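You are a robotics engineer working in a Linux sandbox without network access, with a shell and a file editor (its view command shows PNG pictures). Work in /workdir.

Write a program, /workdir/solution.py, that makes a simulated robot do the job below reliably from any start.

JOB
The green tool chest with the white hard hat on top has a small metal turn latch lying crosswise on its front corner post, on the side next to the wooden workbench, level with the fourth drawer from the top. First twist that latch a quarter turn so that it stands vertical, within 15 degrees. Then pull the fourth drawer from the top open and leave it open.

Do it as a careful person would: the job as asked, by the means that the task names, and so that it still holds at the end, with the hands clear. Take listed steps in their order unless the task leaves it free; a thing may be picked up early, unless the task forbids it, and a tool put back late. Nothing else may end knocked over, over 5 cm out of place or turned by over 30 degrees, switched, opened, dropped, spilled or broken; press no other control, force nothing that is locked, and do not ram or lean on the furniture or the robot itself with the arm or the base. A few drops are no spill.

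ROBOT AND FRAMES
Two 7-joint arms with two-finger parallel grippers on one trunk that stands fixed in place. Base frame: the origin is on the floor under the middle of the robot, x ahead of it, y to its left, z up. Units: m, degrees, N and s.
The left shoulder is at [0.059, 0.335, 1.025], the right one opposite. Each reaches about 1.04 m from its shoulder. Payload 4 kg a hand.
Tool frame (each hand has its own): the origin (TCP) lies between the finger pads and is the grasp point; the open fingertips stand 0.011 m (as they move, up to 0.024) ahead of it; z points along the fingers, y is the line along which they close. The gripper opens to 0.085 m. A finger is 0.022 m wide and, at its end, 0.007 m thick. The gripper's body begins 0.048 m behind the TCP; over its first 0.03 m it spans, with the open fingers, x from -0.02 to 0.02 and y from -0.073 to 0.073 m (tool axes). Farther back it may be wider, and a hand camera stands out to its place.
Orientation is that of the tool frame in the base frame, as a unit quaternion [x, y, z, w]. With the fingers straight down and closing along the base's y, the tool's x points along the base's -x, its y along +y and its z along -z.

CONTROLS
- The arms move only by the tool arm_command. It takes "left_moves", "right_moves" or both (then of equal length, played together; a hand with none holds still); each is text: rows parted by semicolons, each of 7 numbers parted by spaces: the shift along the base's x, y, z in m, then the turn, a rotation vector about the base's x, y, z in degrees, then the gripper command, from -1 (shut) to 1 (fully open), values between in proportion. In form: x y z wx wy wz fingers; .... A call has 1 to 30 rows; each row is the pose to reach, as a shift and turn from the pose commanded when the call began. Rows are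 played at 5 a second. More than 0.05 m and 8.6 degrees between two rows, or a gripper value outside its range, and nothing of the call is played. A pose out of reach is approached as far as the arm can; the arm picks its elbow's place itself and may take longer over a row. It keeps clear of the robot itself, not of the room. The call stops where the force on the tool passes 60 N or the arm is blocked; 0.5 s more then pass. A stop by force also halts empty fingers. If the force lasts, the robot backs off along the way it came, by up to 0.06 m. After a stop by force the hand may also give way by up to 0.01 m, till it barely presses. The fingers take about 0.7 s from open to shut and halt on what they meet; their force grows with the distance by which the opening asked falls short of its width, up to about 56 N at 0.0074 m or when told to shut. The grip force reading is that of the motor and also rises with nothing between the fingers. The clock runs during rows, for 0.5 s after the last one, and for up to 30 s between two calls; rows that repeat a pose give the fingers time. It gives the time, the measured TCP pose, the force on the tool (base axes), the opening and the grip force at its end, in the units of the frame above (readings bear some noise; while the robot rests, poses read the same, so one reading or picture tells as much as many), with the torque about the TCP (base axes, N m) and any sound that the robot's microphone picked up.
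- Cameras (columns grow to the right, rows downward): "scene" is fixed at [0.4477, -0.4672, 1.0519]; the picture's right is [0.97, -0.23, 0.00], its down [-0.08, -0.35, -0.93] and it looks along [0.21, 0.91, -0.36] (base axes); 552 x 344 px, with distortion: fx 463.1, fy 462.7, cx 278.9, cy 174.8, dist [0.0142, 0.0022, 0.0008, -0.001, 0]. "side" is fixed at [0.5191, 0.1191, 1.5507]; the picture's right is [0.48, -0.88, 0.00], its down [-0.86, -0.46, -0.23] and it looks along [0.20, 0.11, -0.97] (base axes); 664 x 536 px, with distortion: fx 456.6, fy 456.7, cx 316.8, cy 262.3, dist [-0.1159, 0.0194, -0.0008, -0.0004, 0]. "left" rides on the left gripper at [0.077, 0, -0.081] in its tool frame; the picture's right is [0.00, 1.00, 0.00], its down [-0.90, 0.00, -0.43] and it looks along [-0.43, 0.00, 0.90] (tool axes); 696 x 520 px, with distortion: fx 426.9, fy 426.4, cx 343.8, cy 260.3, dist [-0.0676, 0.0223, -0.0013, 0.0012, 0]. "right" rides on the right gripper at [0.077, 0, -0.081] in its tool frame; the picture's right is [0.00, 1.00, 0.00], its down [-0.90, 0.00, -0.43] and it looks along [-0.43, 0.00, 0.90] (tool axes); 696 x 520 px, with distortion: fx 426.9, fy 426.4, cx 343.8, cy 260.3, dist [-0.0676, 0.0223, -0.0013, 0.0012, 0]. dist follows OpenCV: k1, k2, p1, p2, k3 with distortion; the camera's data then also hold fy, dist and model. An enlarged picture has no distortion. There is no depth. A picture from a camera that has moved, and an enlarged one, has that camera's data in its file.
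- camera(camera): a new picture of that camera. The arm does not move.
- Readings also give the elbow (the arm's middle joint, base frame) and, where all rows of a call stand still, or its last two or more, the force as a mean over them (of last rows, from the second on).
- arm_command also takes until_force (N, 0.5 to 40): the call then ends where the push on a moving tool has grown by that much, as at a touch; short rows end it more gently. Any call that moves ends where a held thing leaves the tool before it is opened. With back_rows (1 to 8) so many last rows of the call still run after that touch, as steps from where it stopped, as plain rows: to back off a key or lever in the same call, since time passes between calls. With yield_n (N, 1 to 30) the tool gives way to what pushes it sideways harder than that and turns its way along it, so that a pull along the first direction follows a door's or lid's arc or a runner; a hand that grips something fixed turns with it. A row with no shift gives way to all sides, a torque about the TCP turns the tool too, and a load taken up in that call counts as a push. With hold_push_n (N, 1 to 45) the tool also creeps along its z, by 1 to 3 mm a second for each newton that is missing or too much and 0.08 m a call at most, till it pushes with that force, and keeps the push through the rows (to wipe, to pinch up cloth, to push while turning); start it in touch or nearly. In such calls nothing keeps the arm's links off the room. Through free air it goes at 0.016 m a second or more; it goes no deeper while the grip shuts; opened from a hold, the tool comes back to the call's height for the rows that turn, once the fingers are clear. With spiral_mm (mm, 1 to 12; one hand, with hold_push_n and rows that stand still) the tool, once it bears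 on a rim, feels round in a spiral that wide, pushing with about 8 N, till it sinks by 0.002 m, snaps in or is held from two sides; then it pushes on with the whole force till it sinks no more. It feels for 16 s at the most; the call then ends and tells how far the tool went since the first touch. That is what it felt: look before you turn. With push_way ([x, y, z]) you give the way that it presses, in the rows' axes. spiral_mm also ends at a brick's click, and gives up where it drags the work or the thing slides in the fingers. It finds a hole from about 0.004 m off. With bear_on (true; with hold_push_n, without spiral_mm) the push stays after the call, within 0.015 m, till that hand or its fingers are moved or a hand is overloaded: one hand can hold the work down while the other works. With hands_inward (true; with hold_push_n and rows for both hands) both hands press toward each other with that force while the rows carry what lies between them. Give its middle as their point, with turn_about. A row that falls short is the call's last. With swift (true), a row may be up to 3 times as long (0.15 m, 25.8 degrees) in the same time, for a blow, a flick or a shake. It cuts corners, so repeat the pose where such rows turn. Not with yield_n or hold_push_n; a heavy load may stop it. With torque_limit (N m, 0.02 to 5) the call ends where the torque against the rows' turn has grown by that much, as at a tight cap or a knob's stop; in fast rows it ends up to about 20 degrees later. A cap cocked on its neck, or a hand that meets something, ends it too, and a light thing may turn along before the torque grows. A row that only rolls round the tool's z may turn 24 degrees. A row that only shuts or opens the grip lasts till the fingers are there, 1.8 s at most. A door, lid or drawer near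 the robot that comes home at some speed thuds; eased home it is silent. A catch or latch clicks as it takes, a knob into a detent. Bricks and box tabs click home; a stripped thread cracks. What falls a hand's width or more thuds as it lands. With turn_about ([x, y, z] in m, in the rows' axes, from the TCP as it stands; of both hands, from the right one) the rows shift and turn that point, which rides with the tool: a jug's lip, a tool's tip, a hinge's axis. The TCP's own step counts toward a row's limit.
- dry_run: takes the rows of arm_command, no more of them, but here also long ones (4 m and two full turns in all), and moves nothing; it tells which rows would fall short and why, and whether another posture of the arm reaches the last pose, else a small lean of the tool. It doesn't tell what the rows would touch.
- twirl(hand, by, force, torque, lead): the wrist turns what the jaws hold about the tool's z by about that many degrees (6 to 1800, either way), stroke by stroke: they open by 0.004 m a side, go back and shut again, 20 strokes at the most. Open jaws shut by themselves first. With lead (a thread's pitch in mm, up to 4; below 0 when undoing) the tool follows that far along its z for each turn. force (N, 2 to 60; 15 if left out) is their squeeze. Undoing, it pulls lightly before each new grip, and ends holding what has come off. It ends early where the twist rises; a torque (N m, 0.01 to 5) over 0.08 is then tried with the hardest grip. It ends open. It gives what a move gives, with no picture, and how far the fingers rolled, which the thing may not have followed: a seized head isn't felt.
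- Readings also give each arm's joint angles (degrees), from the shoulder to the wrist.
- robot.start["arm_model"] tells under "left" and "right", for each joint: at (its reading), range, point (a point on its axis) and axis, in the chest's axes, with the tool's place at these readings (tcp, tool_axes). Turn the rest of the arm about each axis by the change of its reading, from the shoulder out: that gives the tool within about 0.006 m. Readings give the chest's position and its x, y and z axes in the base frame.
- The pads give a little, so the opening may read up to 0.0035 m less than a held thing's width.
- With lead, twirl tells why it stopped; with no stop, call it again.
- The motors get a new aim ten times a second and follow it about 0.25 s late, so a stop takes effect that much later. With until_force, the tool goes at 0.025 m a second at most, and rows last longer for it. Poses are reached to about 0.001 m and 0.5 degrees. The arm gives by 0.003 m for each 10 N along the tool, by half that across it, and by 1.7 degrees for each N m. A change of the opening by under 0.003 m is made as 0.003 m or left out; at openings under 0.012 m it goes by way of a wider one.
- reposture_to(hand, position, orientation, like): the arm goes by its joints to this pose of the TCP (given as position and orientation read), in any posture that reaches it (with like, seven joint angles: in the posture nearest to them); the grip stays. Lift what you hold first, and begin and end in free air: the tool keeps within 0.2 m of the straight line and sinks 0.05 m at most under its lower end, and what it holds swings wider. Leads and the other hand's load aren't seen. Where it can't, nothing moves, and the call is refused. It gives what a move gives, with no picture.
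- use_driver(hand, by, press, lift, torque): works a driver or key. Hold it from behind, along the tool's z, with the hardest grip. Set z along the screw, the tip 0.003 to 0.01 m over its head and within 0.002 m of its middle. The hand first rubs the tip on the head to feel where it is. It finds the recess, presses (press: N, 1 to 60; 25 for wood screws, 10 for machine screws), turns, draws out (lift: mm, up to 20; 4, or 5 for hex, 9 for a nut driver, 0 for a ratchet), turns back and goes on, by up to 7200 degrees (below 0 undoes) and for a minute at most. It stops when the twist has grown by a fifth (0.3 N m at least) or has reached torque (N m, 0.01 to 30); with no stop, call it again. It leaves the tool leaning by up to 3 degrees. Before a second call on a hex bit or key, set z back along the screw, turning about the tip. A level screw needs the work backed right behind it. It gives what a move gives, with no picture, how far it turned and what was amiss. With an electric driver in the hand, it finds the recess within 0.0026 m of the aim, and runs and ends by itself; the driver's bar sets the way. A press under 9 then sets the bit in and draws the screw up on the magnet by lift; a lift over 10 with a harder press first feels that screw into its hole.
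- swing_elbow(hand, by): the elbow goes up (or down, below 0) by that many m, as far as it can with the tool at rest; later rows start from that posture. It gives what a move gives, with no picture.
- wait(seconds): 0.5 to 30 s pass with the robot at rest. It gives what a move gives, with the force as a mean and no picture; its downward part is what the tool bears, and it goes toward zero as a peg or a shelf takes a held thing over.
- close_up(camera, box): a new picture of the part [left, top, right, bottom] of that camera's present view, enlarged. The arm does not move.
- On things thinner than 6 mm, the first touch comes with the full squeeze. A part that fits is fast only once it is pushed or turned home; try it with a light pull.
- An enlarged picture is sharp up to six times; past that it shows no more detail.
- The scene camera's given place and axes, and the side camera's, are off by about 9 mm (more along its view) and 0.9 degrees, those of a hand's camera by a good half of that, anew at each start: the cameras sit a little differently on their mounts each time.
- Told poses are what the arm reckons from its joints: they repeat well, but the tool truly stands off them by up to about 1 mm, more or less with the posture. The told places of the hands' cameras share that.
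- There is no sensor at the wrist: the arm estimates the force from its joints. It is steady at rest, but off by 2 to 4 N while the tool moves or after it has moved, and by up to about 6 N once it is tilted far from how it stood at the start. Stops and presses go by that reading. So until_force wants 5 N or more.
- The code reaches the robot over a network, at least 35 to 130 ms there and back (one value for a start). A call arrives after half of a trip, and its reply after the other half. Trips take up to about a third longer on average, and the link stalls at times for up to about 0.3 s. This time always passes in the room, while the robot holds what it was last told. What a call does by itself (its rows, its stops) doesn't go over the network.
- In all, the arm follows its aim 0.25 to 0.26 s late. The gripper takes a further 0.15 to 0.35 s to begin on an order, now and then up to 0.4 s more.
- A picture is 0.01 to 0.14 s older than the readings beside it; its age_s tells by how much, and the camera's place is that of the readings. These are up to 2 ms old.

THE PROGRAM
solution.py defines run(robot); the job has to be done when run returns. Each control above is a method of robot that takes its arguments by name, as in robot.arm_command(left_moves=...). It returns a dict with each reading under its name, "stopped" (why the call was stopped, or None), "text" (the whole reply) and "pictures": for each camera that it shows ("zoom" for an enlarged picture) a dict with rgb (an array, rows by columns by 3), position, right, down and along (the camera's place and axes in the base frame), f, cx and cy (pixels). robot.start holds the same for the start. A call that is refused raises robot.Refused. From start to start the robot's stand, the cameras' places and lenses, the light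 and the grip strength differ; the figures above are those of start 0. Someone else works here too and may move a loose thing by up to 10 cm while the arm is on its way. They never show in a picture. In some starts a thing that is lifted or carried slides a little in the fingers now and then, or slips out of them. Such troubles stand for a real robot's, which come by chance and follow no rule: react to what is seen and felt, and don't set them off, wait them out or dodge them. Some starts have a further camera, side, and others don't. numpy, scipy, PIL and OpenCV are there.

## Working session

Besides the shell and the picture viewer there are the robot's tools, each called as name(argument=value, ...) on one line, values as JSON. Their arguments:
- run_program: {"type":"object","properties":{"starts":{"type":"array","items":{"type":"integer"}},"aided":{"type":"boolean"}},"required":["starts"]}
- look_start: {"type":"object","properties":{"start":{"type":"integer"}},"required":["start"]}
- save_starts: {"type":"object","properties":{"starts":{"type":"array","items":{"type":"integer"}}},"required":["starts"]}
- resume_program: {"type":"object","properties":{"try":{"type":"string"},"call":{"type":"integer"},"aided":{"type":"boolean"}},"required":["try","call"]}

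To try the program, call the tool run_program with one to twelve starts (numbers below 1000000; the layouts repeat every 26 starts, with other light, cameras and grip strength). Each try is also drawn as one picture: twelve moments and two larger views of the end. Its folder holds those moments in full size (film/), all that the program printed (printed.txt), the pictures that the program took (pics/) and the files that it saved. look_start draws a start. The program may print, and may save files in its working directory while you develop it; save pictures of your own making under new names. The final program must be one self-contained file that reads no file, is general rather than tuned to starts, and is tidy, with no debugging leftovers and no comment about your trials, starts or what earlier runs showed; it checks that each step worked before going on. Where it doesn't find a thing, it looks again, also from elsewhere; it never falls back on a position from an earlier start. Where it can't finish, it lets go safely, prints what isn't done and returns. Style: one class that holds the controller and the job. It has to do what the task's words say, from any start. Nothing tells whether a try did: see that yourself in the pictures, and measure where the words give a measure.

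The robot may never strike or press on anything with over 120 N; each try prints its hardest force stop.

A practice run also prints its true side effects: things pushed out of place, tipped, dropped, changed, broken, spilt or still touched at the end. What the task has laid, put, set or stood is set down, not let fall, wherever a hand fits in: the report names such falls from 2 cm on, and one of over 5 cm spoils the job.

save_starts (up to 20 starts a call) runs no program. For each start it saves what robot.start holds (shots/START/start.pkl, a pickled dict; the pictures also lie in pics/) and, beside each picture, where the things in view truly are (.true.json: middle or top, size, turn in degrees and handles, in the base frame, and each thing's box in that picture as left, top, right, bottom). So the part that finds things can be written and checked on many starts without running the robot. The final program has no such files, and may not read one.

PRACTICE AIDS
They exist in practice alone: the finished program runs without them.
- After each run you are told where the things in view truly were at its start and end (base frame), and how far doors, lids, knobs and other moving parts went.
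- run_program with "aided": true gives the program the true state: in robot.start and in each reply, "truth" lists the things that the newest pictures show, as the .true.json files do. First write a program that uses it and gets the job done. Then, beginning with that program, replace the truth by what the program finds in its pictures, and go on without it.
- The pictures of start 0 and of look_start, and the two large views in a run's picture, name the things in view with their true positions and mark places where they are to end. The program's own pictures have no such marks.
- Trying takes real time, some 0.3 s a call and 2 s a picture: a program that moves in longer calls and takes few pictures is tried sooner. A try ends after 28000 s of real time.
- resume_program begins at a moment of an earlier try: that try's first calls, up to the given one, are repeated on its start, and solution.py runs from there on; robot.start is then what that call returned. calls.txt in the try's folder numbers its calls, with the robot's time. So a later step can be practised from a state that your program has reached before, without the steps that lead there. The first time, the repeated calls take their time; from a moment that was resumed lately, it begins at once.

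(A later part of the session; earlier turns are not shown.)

View /workdir/dev/after_twist.png

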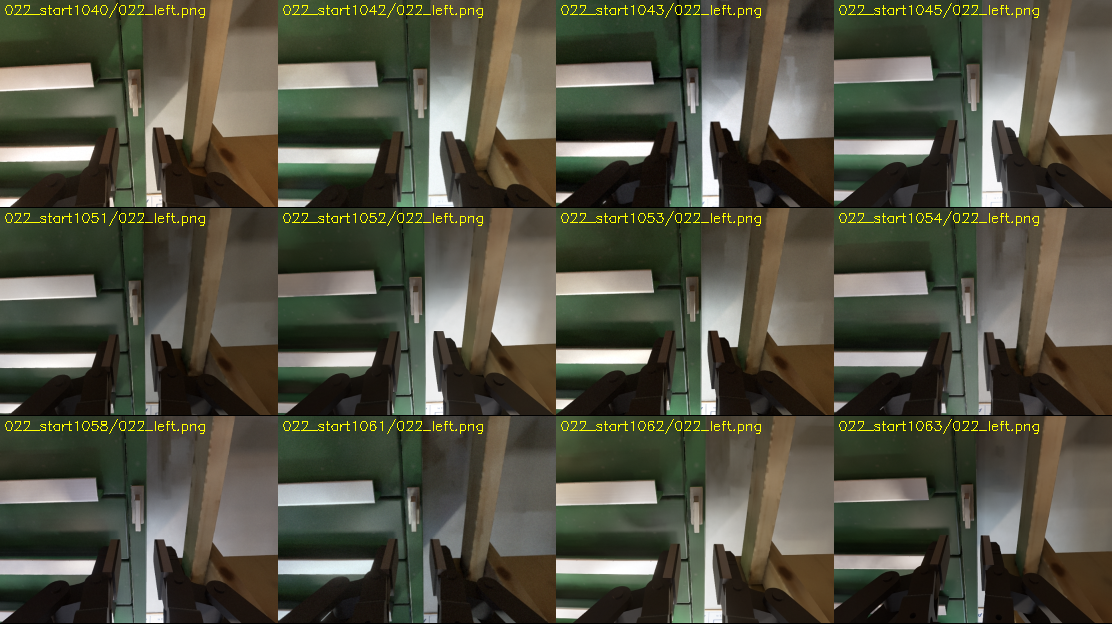

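run_program(starts=[152,412,308,26005,52012,78022,130008,260016,390020,520025,650010,910019])

```text
start 152: the program ran to its end; ended at 81 s after 33 calls; force stops 0; side effects: none; picture: runs/023_start152/film.png
truly, at the start (base frame, m): turn bolt of the tool chest middle [0.693, -0.134, 0.585], turned to 0.0 degrees (shut 0.0, open 90.0); fourth tool chest drawer middle [0.57, -0.457, 0.592], slid to 0.0 (shut 0.0, open 0.375); caulking gun middle [0.518, -0.628, 0.983], turned 143.0 degrees; new nine-volt battery middle [0.594, 0.283, 0.888], turned 135.0 degrees; smoke alarm middle [0.7, 0.205, 0.898], turned -45.0 degrees; caulking gun trigger middle [0.582, -0.648, 0.981], turned to -0.0 degrees (shut 0.0, open 22.0); laser measure middle [0.481, 0.453, 0.894], turned -135.0 degrees; top tool chest drawer middle [0.57, -0.457, 0.872], slid to 0.0 (shut 0.0, open 0.375); moisture meter middle [0.858, 0.08, 0.893], turned -133.0 degrees
truly, at the end (base frame, m): turn bolt of the tool chest middle [0.702, -0.124, 0.571], turned to 90.0 degrees (shut 0.0, open 90.0); fourth tool chest drawer middle [0.316, -0.203, 0.592], slid to 0.3586 (shut 0.0, open 0.375); caulking gun middle [0.518, -0.628, 0.983], turned 143.0 degrees; caulking gun trigger middle [0.582, -0.648, 0.981], turned to -0.0 degrees (shut 0.0, open 22.0); new nine-volt battery middle [0.594, 0.283, 0.888], turned 135.0 degrees; smoke alarm middle [0.7, 0.205, 0.898], turned -45.0 degrees; top tool chest drawer middle [0.57, -0.457, 0.872], slid to 0.0 (shut 0.0, open 0.375)
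truly, parts that move: turn bolt of the tool chest turns from 0 (shut) to 90 (open) degrees: 0 at the start, 0 to 90 on the way, 90 at the end; fourth tool chest drawer slides from 0 (shut) to 375 (open) mm: 0 at the start, 0 to 358.6 on the way, 358.6 at the end; caulking gun trigger turns from 0 (shut) to 22 (open) degrees: -0 at the start, -0 to -0 on the way, -0 at the end; top tool chest drawer slides from 0 (shut) to 375 (open) mm: 0 at the start, 0 to 0 on the way, 0 at the end; second tool chest drawer slides from 0 (shut) to 375 (open) mm: 0 at the start, 0 to 0 on the way, 0 at the end; third tool chest drawer slides from 0 (shut) to 375 (open) mm: 0 at the start, 0 to 0 on the way, 0 at the end; fifth tool chest drawer slides from 0 (shut) to 375 (open) mm: 0 at the start, 0 to 0 on the way, 0 at the end
Done: the latch is turned 90 degrees, the drawer is 0.36 m out.

start 412: the program ran to its end; ended at 79 s after 33 calls; force stops 0; side effects: none; picture: runs/023_start412/film.png
truly, at the start (base frame, m): turn bolt of the tool chest middle [0.693, -0.134, 0.585], turned to 0.0 degrees (shut 0.0, open 90.0); fourth tool chest drawer middle [0.57, -0.457, 0.592], slid to 0.0 (shut 0.0, open 0.375); caulking gun middle [0.518, -0.628, 0.983], turned 143.0 degrees; new nine-volt battery middle [0.594, 0.283, 0.888], turned 135.0 degrees; smoke alarm middle [0.7, 0.205, 0.898], turned -45.0 degrees; smoke alarm test button middle [0.68, 0.225, 0.92], slid to -0.0 (shut 0.0, open 0.003); old nine-volt battery middle [0.72, 0.185, 0.91], turned -45.0 degrees; caulking gun trigger middle [0.582, -0.648, 0.981], turned to -0.0 degrees (shut 0.0, open 22.0); laser measure middle [0.481, 0.453, 0.894], turned -135.0 degrees; top tool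 chest drawer middle [0.57, -0.457, 0.872], slid to 0.0 (shut 0.0, open 0.375); moisture meter middle [0.858, 0.08, 0.893], turned -133.0 degrees
truly, at the end (base frame, m): turn bolt of the tool chest middle [0.702, -0.124, 0.571], turned to 90.0 degrees (shut 0.0, open 90.0); fourth tool chest drawer middle [0.317, -0.204, 0.592], slid to 0.3584 (shut 0.0, open 0.375); caulking gun middle [0.518, -0.628, 0.983], turned 143.0 degrees; caulking gun trigger middle [0.582, -0.648, 0.981], turned to -0.0 degrees (shut 0.0, open 22.0); new nine-volt battery middle [0.594, 0.283, 0.888], turned 135.0 degrees; smoke alarm middle [0.7, 0.205, 0.898], turned -45.0 degrees; smoke alarm test button middle [0.68, 0.225, 0.92], slid to -0.0 (shut 0.0, open 0.003); top tool chest drawer middle [0.57, -0.457, 0.872], slid to 0.0 (shut 0.0, open 0.375); old nine-volt battery middle [0.72, 0.185, 0.91], turned -45.0 degrees
truly, parts that move: turn bolt of the tool chest turns from 0 (shut) to 90 (open) degrees: 0 at the start, 0 to 90 on the way, 90 at the end; fourth tool chest drawer slides from 0 (shut) to 375 (open) mm: 0 at the start, 0 to 358.4 on the way, 358.4 at the end; smoke alarm test button slides from 0 (shut) to 3 (open) mm: -0 at the start, -0 to -0 on the way, -0 at the end; caulking gun trigger turns from 0 (shut) to 22 (open) degrees: -0 at the start, -0 to -0 on the way, -0 at the end; top tool chest drawer slides from 0 (shut) to 375 (open) mm: 0 at the start, 0 to 0 on the way, 0 at the end; second tool chest drawer slides from 0 (shut) to 375 (open) mm: 0 at the start, 0 to 0 on the way, 0 at the end; third tool chest drawer slides from 0 (shut) to 375 (open) mm: 0 at the start, 0 to 0 on the way, 0 at the end; fifth tool chest drawer slides from 0 (shut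) to 375 (open) mm: 0 at the start, 0 to 0 on the way, 0 at the end
Done: the latch is turned 90 degrees, the drawer is 0.36 m out.

start 308: the program ran to its end; ended at 82 s after 34 calls; force stops 0; side effects: none; picture: runs/023_start308/film.png
truly, at the start (base frame, m): turn bolt of the tool chest middle [0.693, -0.134, 0.585], turned to 0.0 degrees (shut 0.0, open 90.0); fourth tool chest drawer middle [0.57, -0.457, 0.592], slid to 0.0 (shut 0.0, open 0.375); smoke alarm middle [0.7, 0.205, 0.898], turned -45.0 degrees; top tool chest drawer middle [0.57, -0.457, 0.872], slid to 0.0 (shut 0.0, open 0.375); second tool chest drawer middle [0.57, -0.457, 0.779], slid to 0.0 (shut 0.0, open 0.375); moisture meter middle [0.858, 0.08, 0.893], turned -133.0 degrees; third tool chest drawer middle [0.57, -0.457, 0.685], slid to 0.0 (shut 0.0, open 0.375); battery pack b middle [0.721, 0.438, 0.906], turned 135.0 degrees; laser measure middle [0.481, 0.453, 0.894], turned -135.0 degrees; laser measure button middle [0.496, 0.468, 0.912], slid to -0.0 (shut 0.0, open 0.003); caulking gun middle [0.518, -0.628, 0.983], turned 143.0 degrees; hard hat middle [0.735, -0.424, 1.03], turned -155.0 degrees
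truly, at the end (base frame, m): turn bolt of the tool chest middle [0.702, -0.124, 0.571], turned to 90.0 degrees (shut 0.0, open 90.0); fourth tool chest drawer middle [0.317, -0.203, 0.592], slid to 0.3585 (shut 0.0, open 0.375); top tool chest drawer middle [0.57, -0.457, 0.872], slid to 0.0 (shut 0.0, open 0.375); smoke alarm middle [0.7, 0.205, 0.898], turned -45.0 degrees; caulking gun middle [0.518, -0.628, 0.983], turned 143.0 degrees; second tool chest drawer middle [0.57, -0.457, 0.779], slid to 0.0 (shut 0.0, open 0.375)
truly, parts that move: turn bolt of the tool chest turns from 0 (shut) to 90 (open) degrees: 0 at the start, 0 to 90 on the way, 90 at the end; fourth tool chest drawer slides from 0 (shut) to 375 (open) mm: 0 at the start, 0 to 358.5 on the way, 358.5 at the end; top tool chest drawer slides from 0 (shut) to 375 (open) mm: 0 at the start, 0 to 0 on the way, 0 at the end; second tool chest drawer slides from 0 (shut) to 375 (open) mm: 0 at the start, 0 to 0 on the way, 0 at the end; third tool chest drawer slides from 0 (shut) to 375 (open) mm: 0 at the start, 0 to 0 on the way, 0 at the end; laser measure button slides from 0 (shut) to 3 (open) mm: -0 at the start, -0 to -0 on the way, -0 at the end; fifth tool chest drawer slides from 0 (shut) to 375 (open) mm: 0 at the start, 0 to 0 on the way, 0 at the end
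Done: the latch is turned 90 degrees, the drawer is 0.36 m out.

start 26005: the program ran to its end; ended at 83 s after 34 calls; force stops 0; side effects: none; picture: runs/023_start26005/film.png
truly, at the start (base frame, m): turn bolt of the tool chest middle [0.693, -0.134, 0.585], turned to 0.0 degrees (shut 0.0, open 90.0); fourth tool chest drawer middle [0.57, -0.457, 0.592], slid to 0.0 (shut 0.0, open 0.375); smoke alarm middle [0.7, 0.205, 0.898], turned -45.0 degrees; new nine-volt battery middle [0.594, 0.283, 0.888], turned 135.0 degrees; top tool chest drawer middle [0.57, -0.457, 0.872], slid to 0.0 (shut 0.0, open 0.375); second tool chest drawer middle [0.57, -0.457, 0.779], slid to 0.0 (shut 0.0, open 0.375); moisture meter middle [0.858, 0.08, 0.893], turned -133.0 degrees; third tool chest drawer middle [0.57, -0.457, 0.685], slid to 0.0 (shut 0.0, open 0.375); laser measure middle [0.481, 0.453, 0.894], turned -135.0 degrees; laser measure button middle [0.496, 0.468, 0.912], slid to -0.0 (shut 0.0, open 0.003); caulking gun middle [0.518, -0.628, 0.983], turned 143.0 degrees
truly, at the end (base frame, m): turn bolt of the tool chest middle [0.702, -0.124, 0.571], turned to 90.0 degrees (shut 0.0, open 90.0); fourth tool chest drawer middle [0.318, -0.204, 0.592], slid to 0.3571 (shut 0.0, open 0.375); new nine-volt battery middle [0.594, 0.283, 0.888], turned 135.0 degrees; smoke alarm middle [0.7, 0.205, 0.898], turned -45.0 degrees; top tool chest drawer middle [0.57, -0.457, 0.872], slid to 0.0 (shut 0.0, open 0.375); caulking gun middle [0.518, -0.628, 0.983], turned 143.0 degrees
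truly, parts that move: turn bolt of the tool chest turns from 0 (shut) to 90 (open) degrees: 0 at the start, 0 to 90 on the way, 90 at the end; fourth tool chest drawer slides from 0 (shut) to 375 (open) mm: 0 at the start, 0 to 357.1 on the way, 357.1 at the end; top tool chest drawer slides from 0 (shut) to 375 (open) mm: 0 at the start, 0 to 0 on the way, 0 at the end; second tool chest drawer slides from 0 (shut) to 375 (open) mm: 0 at the start, 0 to 0 on the way, 0 at the end; third tool chest drawer slides from 0 (shut) to 375 (open) mm: 0 at the start, 0 to 0 on the way, 0 at the end; laser measure button slides from 0 (shut) to 3 (open) mm: -0 at the start, -0 to -0 on the way, -0 at the end; fifth tool chest drawer slides from 0 (shut) to 375 (open) mm: 0 at the start, 0 to 0 on the way, 0 at the end
Done: the latch is turned 90 degrees, the drawer is 0.36 m out.

start 52012: the program ran to its end; ended at 86 s after 34 calls; force stops 0; side effects: none; picture: runs/023_start52012/film.png
truly, at the start (base frame, m): turn bolt of the tool chest middle [0.693, -0.134, 0.585], turned to 0.0 degrees (shut 0.0, open 90.0); fourth tool chest drawer middle [0.57, -0.457, 0.592], slid to 0.0 (shut 0.0, open 0.375); top tool chest drawer middle [0.57, -0.457, 0.872], slid to 0.0 (shut 0.0, open 0.375); second tool chest drawer middle [0.57, -0.457, 0.779], slid to 0.0 (shut 0.0, open 0.375); new nine-volt battery middle [0.594, 0.283, 0.888], turned 135.0 degrees; smoke alarm middle [0.7, 0.205, 0.898], turned -45.0 degrees; third tool chest drawer middle [0.57, -0.457, 0.685], slid to 0.0 (shut 0.0, open 0.375); caulking gun middle [0.518, -0.628, 0.983], turned 143.0 degrees; moisture meter middle [0.858, 0.08, 0.893], turned -133.0 degrees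; hard hat middle [0.735, -0.424, 1.03], turned -155.0 degrees
truly, at the end (base frame, m): turn bolt of the tool chest middle [0.702, -0.124, 0.571], turned to 90.0 degrees (shut 0.0, open 90.0); fourth tool chest drawer middle [0.316, -0.203, 0.592], slid to 0.3591 (shut 0.0, open 0.375); new nine-volt battery middle [0.594, 0.283, 0.888], turned 135.0 degrees; top tool chest drawer middle [0.57, -0.457, 0.872], slid to 0.0 (shut 0.0, open 0.375); smoke alarm middle [0.7, 0.205, 0.898], turned -45.0 degrees; caulking gun middle [0.518, -0.628, 0.983], turned 143.0 degrees; second tool chest drawer middle [0.57, -0.457, 0.779], slid to 0.0 (shut 0.0, open 0.375)
truly, parts that move: turn bolt of the tool chest turns from 0 (shut) to 90 (open) degrees: 0 at the start, 0 to 90 on the way, 90 at the end; fourth tool chest drawer slides from 0 (shut) to 375 (open) mm: 0 at the start, 0 to 359.1 on the way, 359.1 at the end; top tool chest drawer slides from 0 (shut) to 375 (open) mm: 0 at the start, 0 to 0 on the way, 0 at the end; second tool chest drawer slides from 0 (shut) to 375 (open) mm: 0 at the start, 0 to 0 on the way, 0 at the end; third tool chest drawer slides from 0 (shut) to 375 (open) mm: 0 at the start, 0 to 0 on the way, 0 at the end; fifth tool chest drawer slides from 0 (shut) to 375 (open) mm: 0 at the start, 0 to 0 on the way, 0 at the end; voltage tester button slides from 0 (shut) to 3 (open) mm: -0 at the start, -0 to -0 on the way, -0 at the end
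Done: the latch is turned 90 degrees, the drawer is 0.36 m out.

start 78022: the program ran to its end; ended at 81 s after 34 calls; force stops 0; side effects: none; picture: runs/023_start78022/film.png
truly, at the start (base frame, m): turn bolt of the tool chest middle [0.693, -0.134, 0.585], turned to 0.0 degrees (shut 0.0, open 90.0); fourth tool chest drawer middle [0.57, -0.457, 0.592], slid to 0.0 (shut 0.0, open 0.375); top tool chest drawer middle [0.57, -0.457, 0.872], slid to 0.0 (shut 0.0, open 0.375); second tool chest drawer middle [0.57, -0.457, 0.779], slid to 0.0 (shut 0.0, open 0.375); third tool chest drawer middle [0.57, -0.457, 0.685], slid to 0.0 (shut 0.0, open 0.375); laser measure middle [0.481, 0.453, 0.894], turned -135.0 degrees; moisture meter middle [0.858, 0.08, 0.893], turned -133.0 degrees; caulking gun middle [0.518, -0.628, 0.983], turned 143.0 degrees; hard hat middle [0.735, -0.424, 1.03], turned -155.0 degrees
truly, at the end (base frame, m): turn bolt of the tool chest middle [0.702, -0.124, 0.571], turned to 90.0 degrees (shut 0.0, open 90.0); fourth tool chest drawer middle [0.317, -0.204, 0.592], slid to 0.3583 (shut 0.0, open 0.375); top tool chest drawer middle [0.57, -0.457, 0.872], slid to 0.0 (shut 0.0, open 0.375); caulking gun middle [0.518, -0.628, 0.983], turned 143.0 degrees; second tool chest drawer middle [0.57, -0.457, 0.779], slid to 0.0 (shut 0.0, open 0.375)
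truly, parts that move: turn bolt of the tool chest turns from 0 (shut) to 90 (open) degrees: 0 at the start, 0 to 90 on the way, 90 at the end; fourth tool chest drawer slides from 0 (shut) to 375 (open) mm: 0 at the start, 0 to 358.3 on the way, 358.3 at the end; top tool chest drawer slides from 0 (shut) to 375 (open) mm: 0 at the start, 0 to 0 on the way, 0 at the end; second tool chest drawer slides from 0 (shut) to 375 (open) mm: 0 at the start, 0 to 0 on the way, 0 at the end; third tool chest drawer slides from 0 (shut) to 375 (open) mm: 0 at the start, 0 to 0 on the way, 0 at the end; fifth tool chest drawer slides from 0 (shut) to 375 (open) mm: 0 at the start, 0 to 0 on the way, 0 at the end
Done: the latch is turned 92 degrees, the drawer is 0.36 m out.

start 130008: the program ran to its end; ended at 84 s after 34 calls; force stops 0; side effects: none; picture: runs/023_start130008/film.png
truly, at the start (base frame, m): turn bolt of the tool chest middle [0.693, -0.204, 0.585], turned to 0.0 degrees (shut 0.0, open 90.0); fourth tool chest drawer middle [0.57, -0.528, 0.592], slid to 0.0 (shut 0.0, open 0.375); top tool chest drawer middle [0.57, -0.528, 0.872], slid to 0.0 (shut 0.0, open 0.375); second tool chest drawer middle [0.57, -0.528, 0.779], slid to 0.0 (shut 0.0, open 0.375); new nine-volt battery middle [0.594, 0.212, 0.888], turned 135.0 degrees; smoke alarm middle [0.7, 0.134, 0.898], turned -45.0 degrees; third tool chest drawer middle [0.57, -0.528, 0.685], slid to 0.0 (shut 0.0, open 0.375); caulking gun middle [0.518, -0.698, 0.983], turned 143.0 degrees; hard hat middle [0.735, -0.495, 1.03], turned -155.0 degrees; laser measure middle [0.481, 0.382, 0.894], turned -135.0 degrees; moisture meter middle [0.858, 0.009, 0.893], turned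 -133.0 degrees; moisture meter button middle [0.879, 0.032, 0.91], slid to -0.0 (shut 0.0, open 0.003)
truly, at the end (base frame, m): turn bolt of the tool chest middle [0.702, -0.195, 0.571], turned to 90.0 degrees (shut 0.0, open 90.0); fourth tool chest drawer middle [0.317, -0.275, 0.592], slid to 0.3575 (shut 0.0, open 0.375); new nine-volt battery middle [0.594, 0.212, 0.888], turned 135.0 degrees; top tool chest drawer middle [0.57, -0.528, 0.872], slid to 0.0 (shut 0.0, open 0.375); smoke alarm middle [0.7, 0.134, 0.898], turned -45.0 degrees; second tool chest drawer middle [0.57, -0.528, 0.779], slid to 0.0 (shut 0.0, open 0.375); caulking gun middle [0.518, -0.698, 0.983], turned 143.0 degrees
truly, parts that move: turn bolt of the tool chest turns from 0 (shut) to 90 (open) degrees: 0 at the start, 0 to 90 on the way, 90 at the end; fourth tool chest drawer slides from 0 (shut) to 375 (open) mm: 0 at the start, 0 to 357.5 on the way, 357.5 at the end; top tool chest drawer slides from 0 (shut) to 375 (open) mm: 0 at the start, 0 to 0 on the way, 0 at the end; second tool chest drawer slides from 0 (shut) to 375 (open) mm: 0 at the start, 0 to 0 on the way, 0 at the end; third tool chest drawer slides from 0 (shut) to 375 (open) mm: 0 at the start, 0 to 0 on the way, 0 at the end; moisture meter button slides from 0 (shut) to 3 (open) mm: -0 at the start, -0 to -0 on the way, -0 at the end; fifth tool chest drawer slides from 0 (shut) to 375 (open) mm: 0 at the start, 0 to 0 on the way, 0 at the end
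Done: the latch is turned 90 degrees, the drawer is 0.36 m out.

start 260016: the program ran to its end; ended at 85 s after 34 calls; force stops 0; side effects: none; picture: runs/023_start260016/film.png
truly, at the start (base frame, m): turn bolt of the tool chest middle [0.693, -0.204, 0.585], turned to 0.0 degrees (shut 0.0, open 90.0); fourth tool chest drawer middle [0.57, -0.528, 0.592], slid to 0.0 (shut 0.0, open 0.375); top tool chest drawer middle [0.57, -0.528, 0.872], slid to 0.0 (shut 0.0, open 0.375); second tool chest drawer middle [0.57, -0.528, 0.779], slid to 0.0 (shut 0.0, open 0.375); new nine-volt battery middle [0.594, 0.212, 0.888], turned 135.0 degrees; smoke alarm middle [0.7, 0.134, 0.898], turned -45.0 degrees; smoke alarm test button middle [0.68, 0.154, 0.92], slid to -0.0 (shut 0.0, open 0.003); old nine-volt battery middle [0.72, 0.115, 0.91], turned -45.0 degrees; third tool chest drawer middle [0.57, -0.528, 0.685], slid to 0.0 (shut 0.0, open 0.375); caulking gun middle [0.518, -0.698, 0.983], turned 143.0 degrees; hard hat middle [0.735, -0.495, 1.03], turned -155.0 degrees; laser measure middle [0.481, 0.382, 0.894], turned -135.0 degrees; moisture meter middle [0.858, 0.009, 0.893], turned -133.0 degrees
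truly, at the end (base frame, m): turn bolt of the tool chest middle [0.702, -0.195, 0.571], turned to 90.0 degrees (shut 0.0, open 90.0); fourth tool chest drawer middle [0.316, -0.273, 0.592], slid to 0.3596 (shut 0.0, open 0.375); new nine-volt battery middle [0.594, 0.212, 0.888], turned 135.0 degrees; top tool chest drawer middle [0.57, -0.528, 0.872], slid to 0.0 (shut 0.0, open 0.375); smoke alarm middle [0.7, 0.134, 0.898], turned -45.0 degrees; smoke alarm test button middle [0.68, 0.154, 0.92], slid to -0.0 (shut 0.0, open 0.003); old nine-volt battery middle [0.72, 0.115, 0.91], turned -45.0 degrees; second tool chest drawer middle [0.57, -0.528, 0.779], slid to 0.0 (shut 0.0, open 0.375); caulking gun middle [0.518, -0.698, 0.983], turned 143.0 degrees
truly, parts that move: turn bolt of the tool chest turns from 0 (shut) to 90 (open) degrees: 0 at the start, 0 to 90 on the way, 90 at the end; fourth tool chest drawer slides from 0 (shut) to 375 (open) mm: 0 at the start, 0 to 359.6 on the way, 359.6 at the end; top tool chest drawer slides from 0 (shut) to 375 (open) mm: 0 at the start, 0 to 0 on the way, 0 at the end; second tool chest drawer slides from 0 (shut) to 375 (open) mm: 0 at the start, 0 to 0 on the way, 0 at the end; smoke alarm test button slides from 0 (shut) to 3 (open) mm: -0 at the start, -0 to -0 on the way, -0 at the end; third tool chest drawer slides from 0 (shut) to 375 (open) mm: 0 at the start, 0 to 0 on the way, 0 at the end; fifth tool chest drawer slides from 0 (shut) to 375 (open) mm: 0 at the start, 0 to 0 on the way, 0 at the end
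Done: the latch is turned 90 degrees, the drawer is 0.36 m out.

start 390020: the program ran to its end; ended at 97 s after 40 calls; force stops 0; side effects: none; picture: runs/023_start390020/film.png
truly, at the start (base frame, m): turn bolt of the tool chest middle [0.693, -0.204, 0.585], turned to 0.0 degrees (shut 0.0, open 90.0); fourth tool chest drawer middle [0.57, -0.528, 0.592], slid to 0.0 (shut 0.0, open 0.375); top tool chest drawer middle [0.57, -0.528, 0.872], slid to 0.0 (shut 0.0, open 0.375); new nine-volt battery middle [0.594, 0.212, 0.888], turned 135.0 degrees; second tool chest drawer middle [0.57, -0.528, 0.779], slid to 0.0 (shut 0.0, open 0.375); smoke alarm test button middle [0.68, 0.154, 0.92], slid to -0.0 (shut 0.0, open 0.003); smoke alarm middle [0.7, 0.134, 0.898], turned -45.0 degrees; third tool chest drawer middle [0.57, -0.528, 0.685], slid to 0.0 (shut 0.0, open 0.375); laser measure middle [0.481, 0.382, 0.894], turned -135.0 degrees; hard hat middle [0.735, -0.495, 1.03], turned -155.0 degrees
truly, at the end (base frame, m): turn bolt of the tool chest middle [0.702, -0.195, 0.571], turned to 90.0 degrees (shut 0.0, open 90.0); fourth tool chest drawer middle [0.317, -0.275, 0.592], slid to 0.3577 (shut 0.0, open 0.375); new nine-volt battery middle [0.594, 0.212, 0.888], turned 135.0 degrees; top tool chest drawer middle [0.57, -0.528, 0.872], slid to 0.0 (shut 0.0, open 0.375); smoke alarm middle [0.7, 0.134, 0.898], turned -45.0 degrees; second tool chest drawer middle [0.57, -0.528, 0.779], slid to 0.0 (shut 0.0, open 0.375)
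truly, parts that move: turn bolt of the tool chest turns from 0 (shut) to 90 (open) degrees: 0 at the start, 0 to 90 on the way, 90 at the end; fourth tool chest drawer slides from 0 (shut) to 375 (open) mm: 0 at the start, 0 to 357.7 on the way, 357.7 at the end; top tool chest drawer slides from 0 (shut) to 375 (open) mm: 0 at the start, 0 to 0 on the way, 0 at the end; second tool chest drawer slides from 0 (shut) to 375 (open) mm: 0 at the start, 0 to 0 on the way, 0 at the end; smoke alarm test button slides from 0 (shut) to 3 (open) mm: -0 at the start, -0 to -0 on the way, -0 at the end; third tool chest drawer slides from 0 (shut) to 375 (open) mm: 0 at the start, 0 to 0 on the way, 0 at the end; fifth tool chest drawer slides from 0 (shut) to 375 (open) mm: 0 at the start, 0 to 0 on the way, 0 at the end
Done: the latch is turned 91 degrees, the drawer is 0.36 m out.

start 520025: the program ran to its end; ended at 84 s after 34 calls; force stops 0; side effects: none; picture: runs/023_start520025/film.png
truly, at the start (base frame, m): turn bolt of the tool chest middle [0.693, -0.204, 0.585], turned to 0.0 degrees (shut 0.0, open 90.0); fourth tool chest drawer middle [0.57, -0.528, 0.592], slid to 0.0 (shut 0.0, open 0.375); top tool chest drawer middle [0.57, -0.528, 0.872], slid to 0.0 (shut 0.0, open 0.375); second tool chest drawer middle [0.57, -0.528, 0.779], slid to 0.0 (shut 0.0, open 0.375); new nine-volt battery middle [0.594, 0.212, 0.888], turned 135.0 degrees; third tool chest drawer middle [0.57, -0.528, 0.685], slid to 0.0 (shut 0.0, open 0.375); smoke alarm middle [0.7, 0.134, 0.898], turned -45.0 degrees; smoke alarm test button middle [0.68, 0.154, 0.92], slid to -0.0 (shut 0.0, open 0.003); old nine-volt battery middle [0.72, 0.115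, 0.91], turned -45.0 degrees; caulking gun middle [0.518, -0.698, 0.983], turned 143.0 degrees; laser measure middle [0.481, 0.382, 0.894], turned -135.0 degrees; caulking gun trigger middle [0.582, -0.718, 0.981], turned to -0.0 degrees (shut 0.0, open 22.0); moisture meter middle [0.858, 0.009, 0.893], turned -133.0 degrees; laser measure button middle [0.496, 0.397, 0.912], slid to -0.0 (shut 0.0, open 0.003); moisture meter button middle [0.879, 0.032, 0.91], slid to -0.0 (shut 0.0, open 0.003); hard hat middle [0.735, -0.495, 1.03], turned -155.0 degrees
truly, at the end (base frame, m): turn bolt of the tool chest middle [0.702, -0.195, 0.571], turned to 90.0 degrees (shut 0.0, open 90.0); fourth tool chest drawer middle [0.317, -0.274, 0.592], slid to 0.3581 (shut 0.0, open 0.375); new nine-volt battery middle [0.594, 0.212, 0.888], turned 135.0 degrees; top tool chest drawer middle [0.57, -0.528, 0.872], slid to 0.0 (shut 0.0, open 0.375); smoke alarm middle [0.7, 0.134, 0.898], turned -45.0 degrees; smoke alarm test button middle [0.68, 0.154, 0.92], slid to -0.0 (shut 0.0, open 0.003); old nine-volt battery middle [0.72, 0.115, 0.91], turned -45.0 degrees; second tool chest drawer middle [0.57, -0.528, 0.779], slid to 0.0 (shut 0.0, open 0.375); caulking gun middle [0.518, -0.698, 0.983], turned 143.0 degrees
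truly, parts that move: turn bolt of the tool chest turns from 0 (shut) to 90 (open) degrees: 0 at the start, 0 to 90 on the way, 90 at the end; fourth tool chest drawer slides from 0 (shut) to 375 (open) mm: 0 at the start, 0 to 358.1 on the way, 358.1 at the end; top tool chest drawer slides from 0 (shut) to 375 (open) mm: 0 at the start, 0 to 0 on the way, 0 at the end; second tool chest drawer slides from 0 (shut) to 375 (open) mm: 0 at the start, 0 to 0 on the way, 0 at the end; third tool chest drawer slides from 0 (shut) to 375 (open) mm: 0 at the start, 0 to 0 on the way, 0 at the end; smoke alarm test button slides from 0 (shut) to 3 (open) mm: -0 at the start, -0 to -0 on the way, -0 at the end; caulking gun trigger turns from 0 (shut) to 22 (open) degrees: -0 at the start, -0 to -0 on the way, -0 at the end; laser measure button slides from 0 (shut) to 3 (open) mm: -0 at the start, -0 to -0 on the way, -0 at the end
Done: the latch is turned 90 degrees, the drawer is 0.36 m out.

start 650010: the program ran to its end; ended at 91 s after 34 calls; force stops 0; side effects: none; picture: runs/023_start650010/film.png
truly, at the start (base frame, m): turn bolt of the tool chest middle [0.884, 0.495, 0.585], turned to 0.0 degrees (shut 0.0, open 90.0); fourth tool chest drawer middle [1.026, 0.18, 0.592], slid to 0.0 (shut 0.0, open 0.375); new nine-volt battery middle [0.52, 0.72, 0.888], turned -180.0 degrees; smoke alarm middle [0.65, 0.74, 0.898], turned 0.0 degrees; laser measure middle [0.32, 0.761, 0.894], turned -90.0 degrees
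truly, at the end (base frame, m): turn bolt of the tool chest middle [0.884, 0.509, 0.571], turned to 90.0 degrees (shut 0.0, open 90.0); fourth tool chest drawer middle [0.668, 0.18, 0.592], slid to 0.3585 (shut 0.0, open 0.375); new nine-volt battery middle [0.52, 0.72, 0.888], turned -180.0 degrees; smoke alarm middle [0.65, 0.74, 0.898], turned 0.0 degrees
truly, parts that move: turn bolt of the tool chest turns from 0 (shut) to 90 (open) degrees: 0 at the start, 0 to 90 on the way, 90 at the end; fourth tool chest drawer slides from 0 (shut) to 375 (open) mm: 0 at the start, 0 to 358.5 on the way, 358.5 at the end; top tool chest drawer slides from 0 (shut) to 375 (open) mm: 0 at the start, 0 to 0 on the way, 0 at the end; second tool chest drawer slides from 0 (shut) to 375 (open) mm: 0 at the start, 0 to 0 on the way, 0 at the end; third tool chest drawer slides from 0 (shut) to 375 (open) mm: 0 at the start, 0 to 0 on the way, 0 at the end; fifth tool chest drawer slides from 0 (shut) to 375 (open) mm: 0 at the start, 0 to 0 on the way, 0 at the end
Done: the latch is turned 90 degrees, the drawer is 0.36 m out.

start 910019: the program ran to its end; ended at 90 s after 34 calls; force stops 0; side effects: none; picture: runs/023_start910019/film.png
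truly, at the start (base frame, m): turn bolt of the tool chest middle [0.884, 0.495, 0.585], turned to 0.0 degrees (shut 0.0, open 90.0); fourth tool chest drawer middle [1.026, 0.18, 0.592], slid to 0.0 (shut 0.0, open 0.375); new nine-volt battery middle [0.52, 0.72, 0.888], turned -180.0 degrees; smoke alarm test button middle [0.622, 0.74, 0.92], slid to -0.0 (shut 0.0, open 0.003); smoke alarm middle [0.65, 0.74, 0.898], turned 0.0 degrees; old nine-volt battery middle [0.678, 0.74, 0.91], turned 0.0 degrees; laser measure middle [0.32, 0.761, 0.894], turned -90.0 degrees; moisture meter middle [0.85, 0.764, 0.893], turned -88.0 degrees; battery pack b middle [0.5, 0.92, 0.906], turned -180.0 degrees
truly, at the end (base frame, m): turn bolt of the tool chest middle [0.884, 0.509, 0.571], turned to 90.0 degrees (shut 0.0, open 90.0); fourth tool chest drawer middle [0.668, 0.18, 0.592], slid to 0.3586 (shut 0.0, open 0.375); smoke alarm middle [0.65, 0.74, 0.898], turned 0.0 degrees; smoke alarm test button middle [0.622, 0.74, 0.92], slid to -0.0 (shut 0.0, open 0.003); old nine-volt battery middle [0.678, 0.74, 0.91], turned 0.0 degrees
truly, parts that move: turn bolt of the tool chest turns from 0 (shut) to 90 (open) degrees: 0 at the start, 0 to 90 on the way, 90 at the end; fourth tool chest drawer slides from 0 (shut) to 375 (open) mm: 0 at the start, 0 to 358.6 on the way, 358.6 at the end; smoke alarm test button slides from 0 (shut) to 3 (open) mm: -0 at the start, -0 to -0 on the way, -0 at the end; top tool chest drawer slides from 0 (shut) to 375 (open) mm: 0 at the start, 0 to 0 on the way, 0 at the end; second tool chest drawer slides from 0 (shut) to 375 (open) mm: 0 at the start, 0 to 0 on the way, 0 at the end; third tool chest drawer slides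 from 0 (shut) to 375 (open) mm: 0 at the start, 0 to 0 on the way, 0 at the end; fifth tool chest drawer slides from 0 (shut) to 375 (open) mm: 0 at the start, 0 to 0 on the way, 0 at the end
Done: the latch is turned 91 degrees, the drawer is 0.36 m out.
```

```bash
cd /workdir && cmp solution.py dev/core_v6.py && wc -l solution.py && ls runs | tail -30 && cat runs/023_start390020/calls.txt && cat runs/023_start390020/printed.txt; ls runs/023_start390020/pics
```

```text
653 solution.py
020_start11
020_start12
020_start2
021_start11
021_start12
021_start2
022_start1040
022_start1042
022_start1043
022_start1045
022_start1051
022_start1052
022_start1053
022_start1054
022_start1058
022_start1061
022_start1062
022_start1063
023_start130008
023_start152
023_start260016
023_start26005
023_start308
023_start390020
023_start412
023_start520025
023_start52012
023_start650010
023_start78022
023_start910019
1 3.2 s arm_command
2 5.0 s arm_command
3 5.4 s camera
4 8.9 s arm_command
5 9.0 s camera
6 15.0 s arm_command
7 16.6 s arm_command
8 18.6 s arm_command
9 26.9 s reposture_to
10 34.6 s reposture_to
11 34.7 s camera
12 38.2 s reposture_to
13 38.3 s camera
14 43.4 s reposture_to
15 43.5 s camera
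16 44.7 s arm_command
17 46.9 s arm_command
18 48.7 s arm_command
19 52.4 s arm_command
20 54.0 s arm_command
21 55.5 s arm_command
22 55.6 s camera
23 59.1 s reposture_to
24 60.8 s arm_command
25 64.3 s arm_command
26 66.2 s arm_command
27 69.2 s arm_command
28 71.6 s arm_command
29 72.7 s arm_command
30 74.7 s arm_command
31 80.9 s reposture_to
32 82.1 s arm_command
33 82.2 s camera
34 83.8 s arm_command
35 86.8 s arm_command
36 88.6 s arm_command
37 93.0 s arm_command
38 95.1 s arm_command
39 97.1 s arm_command
40 97.3 s camera
Done: the latch is turned 91 degrees, the drawer is 0.36 m out.
000_left.json
000_left.png
000_right.json
000_right.png
000_scene.json
000_scene.png
000_side.json
000_side.png
004_left.json
004_left.png
006_left.json
006_left.png
015_left.json
015_left.png
017_left.json
017_left.png
020_left.json
020_left.png
029_left.json
029_left.png
044_left.json
044_left.png
053_left.json
053_left.png
```

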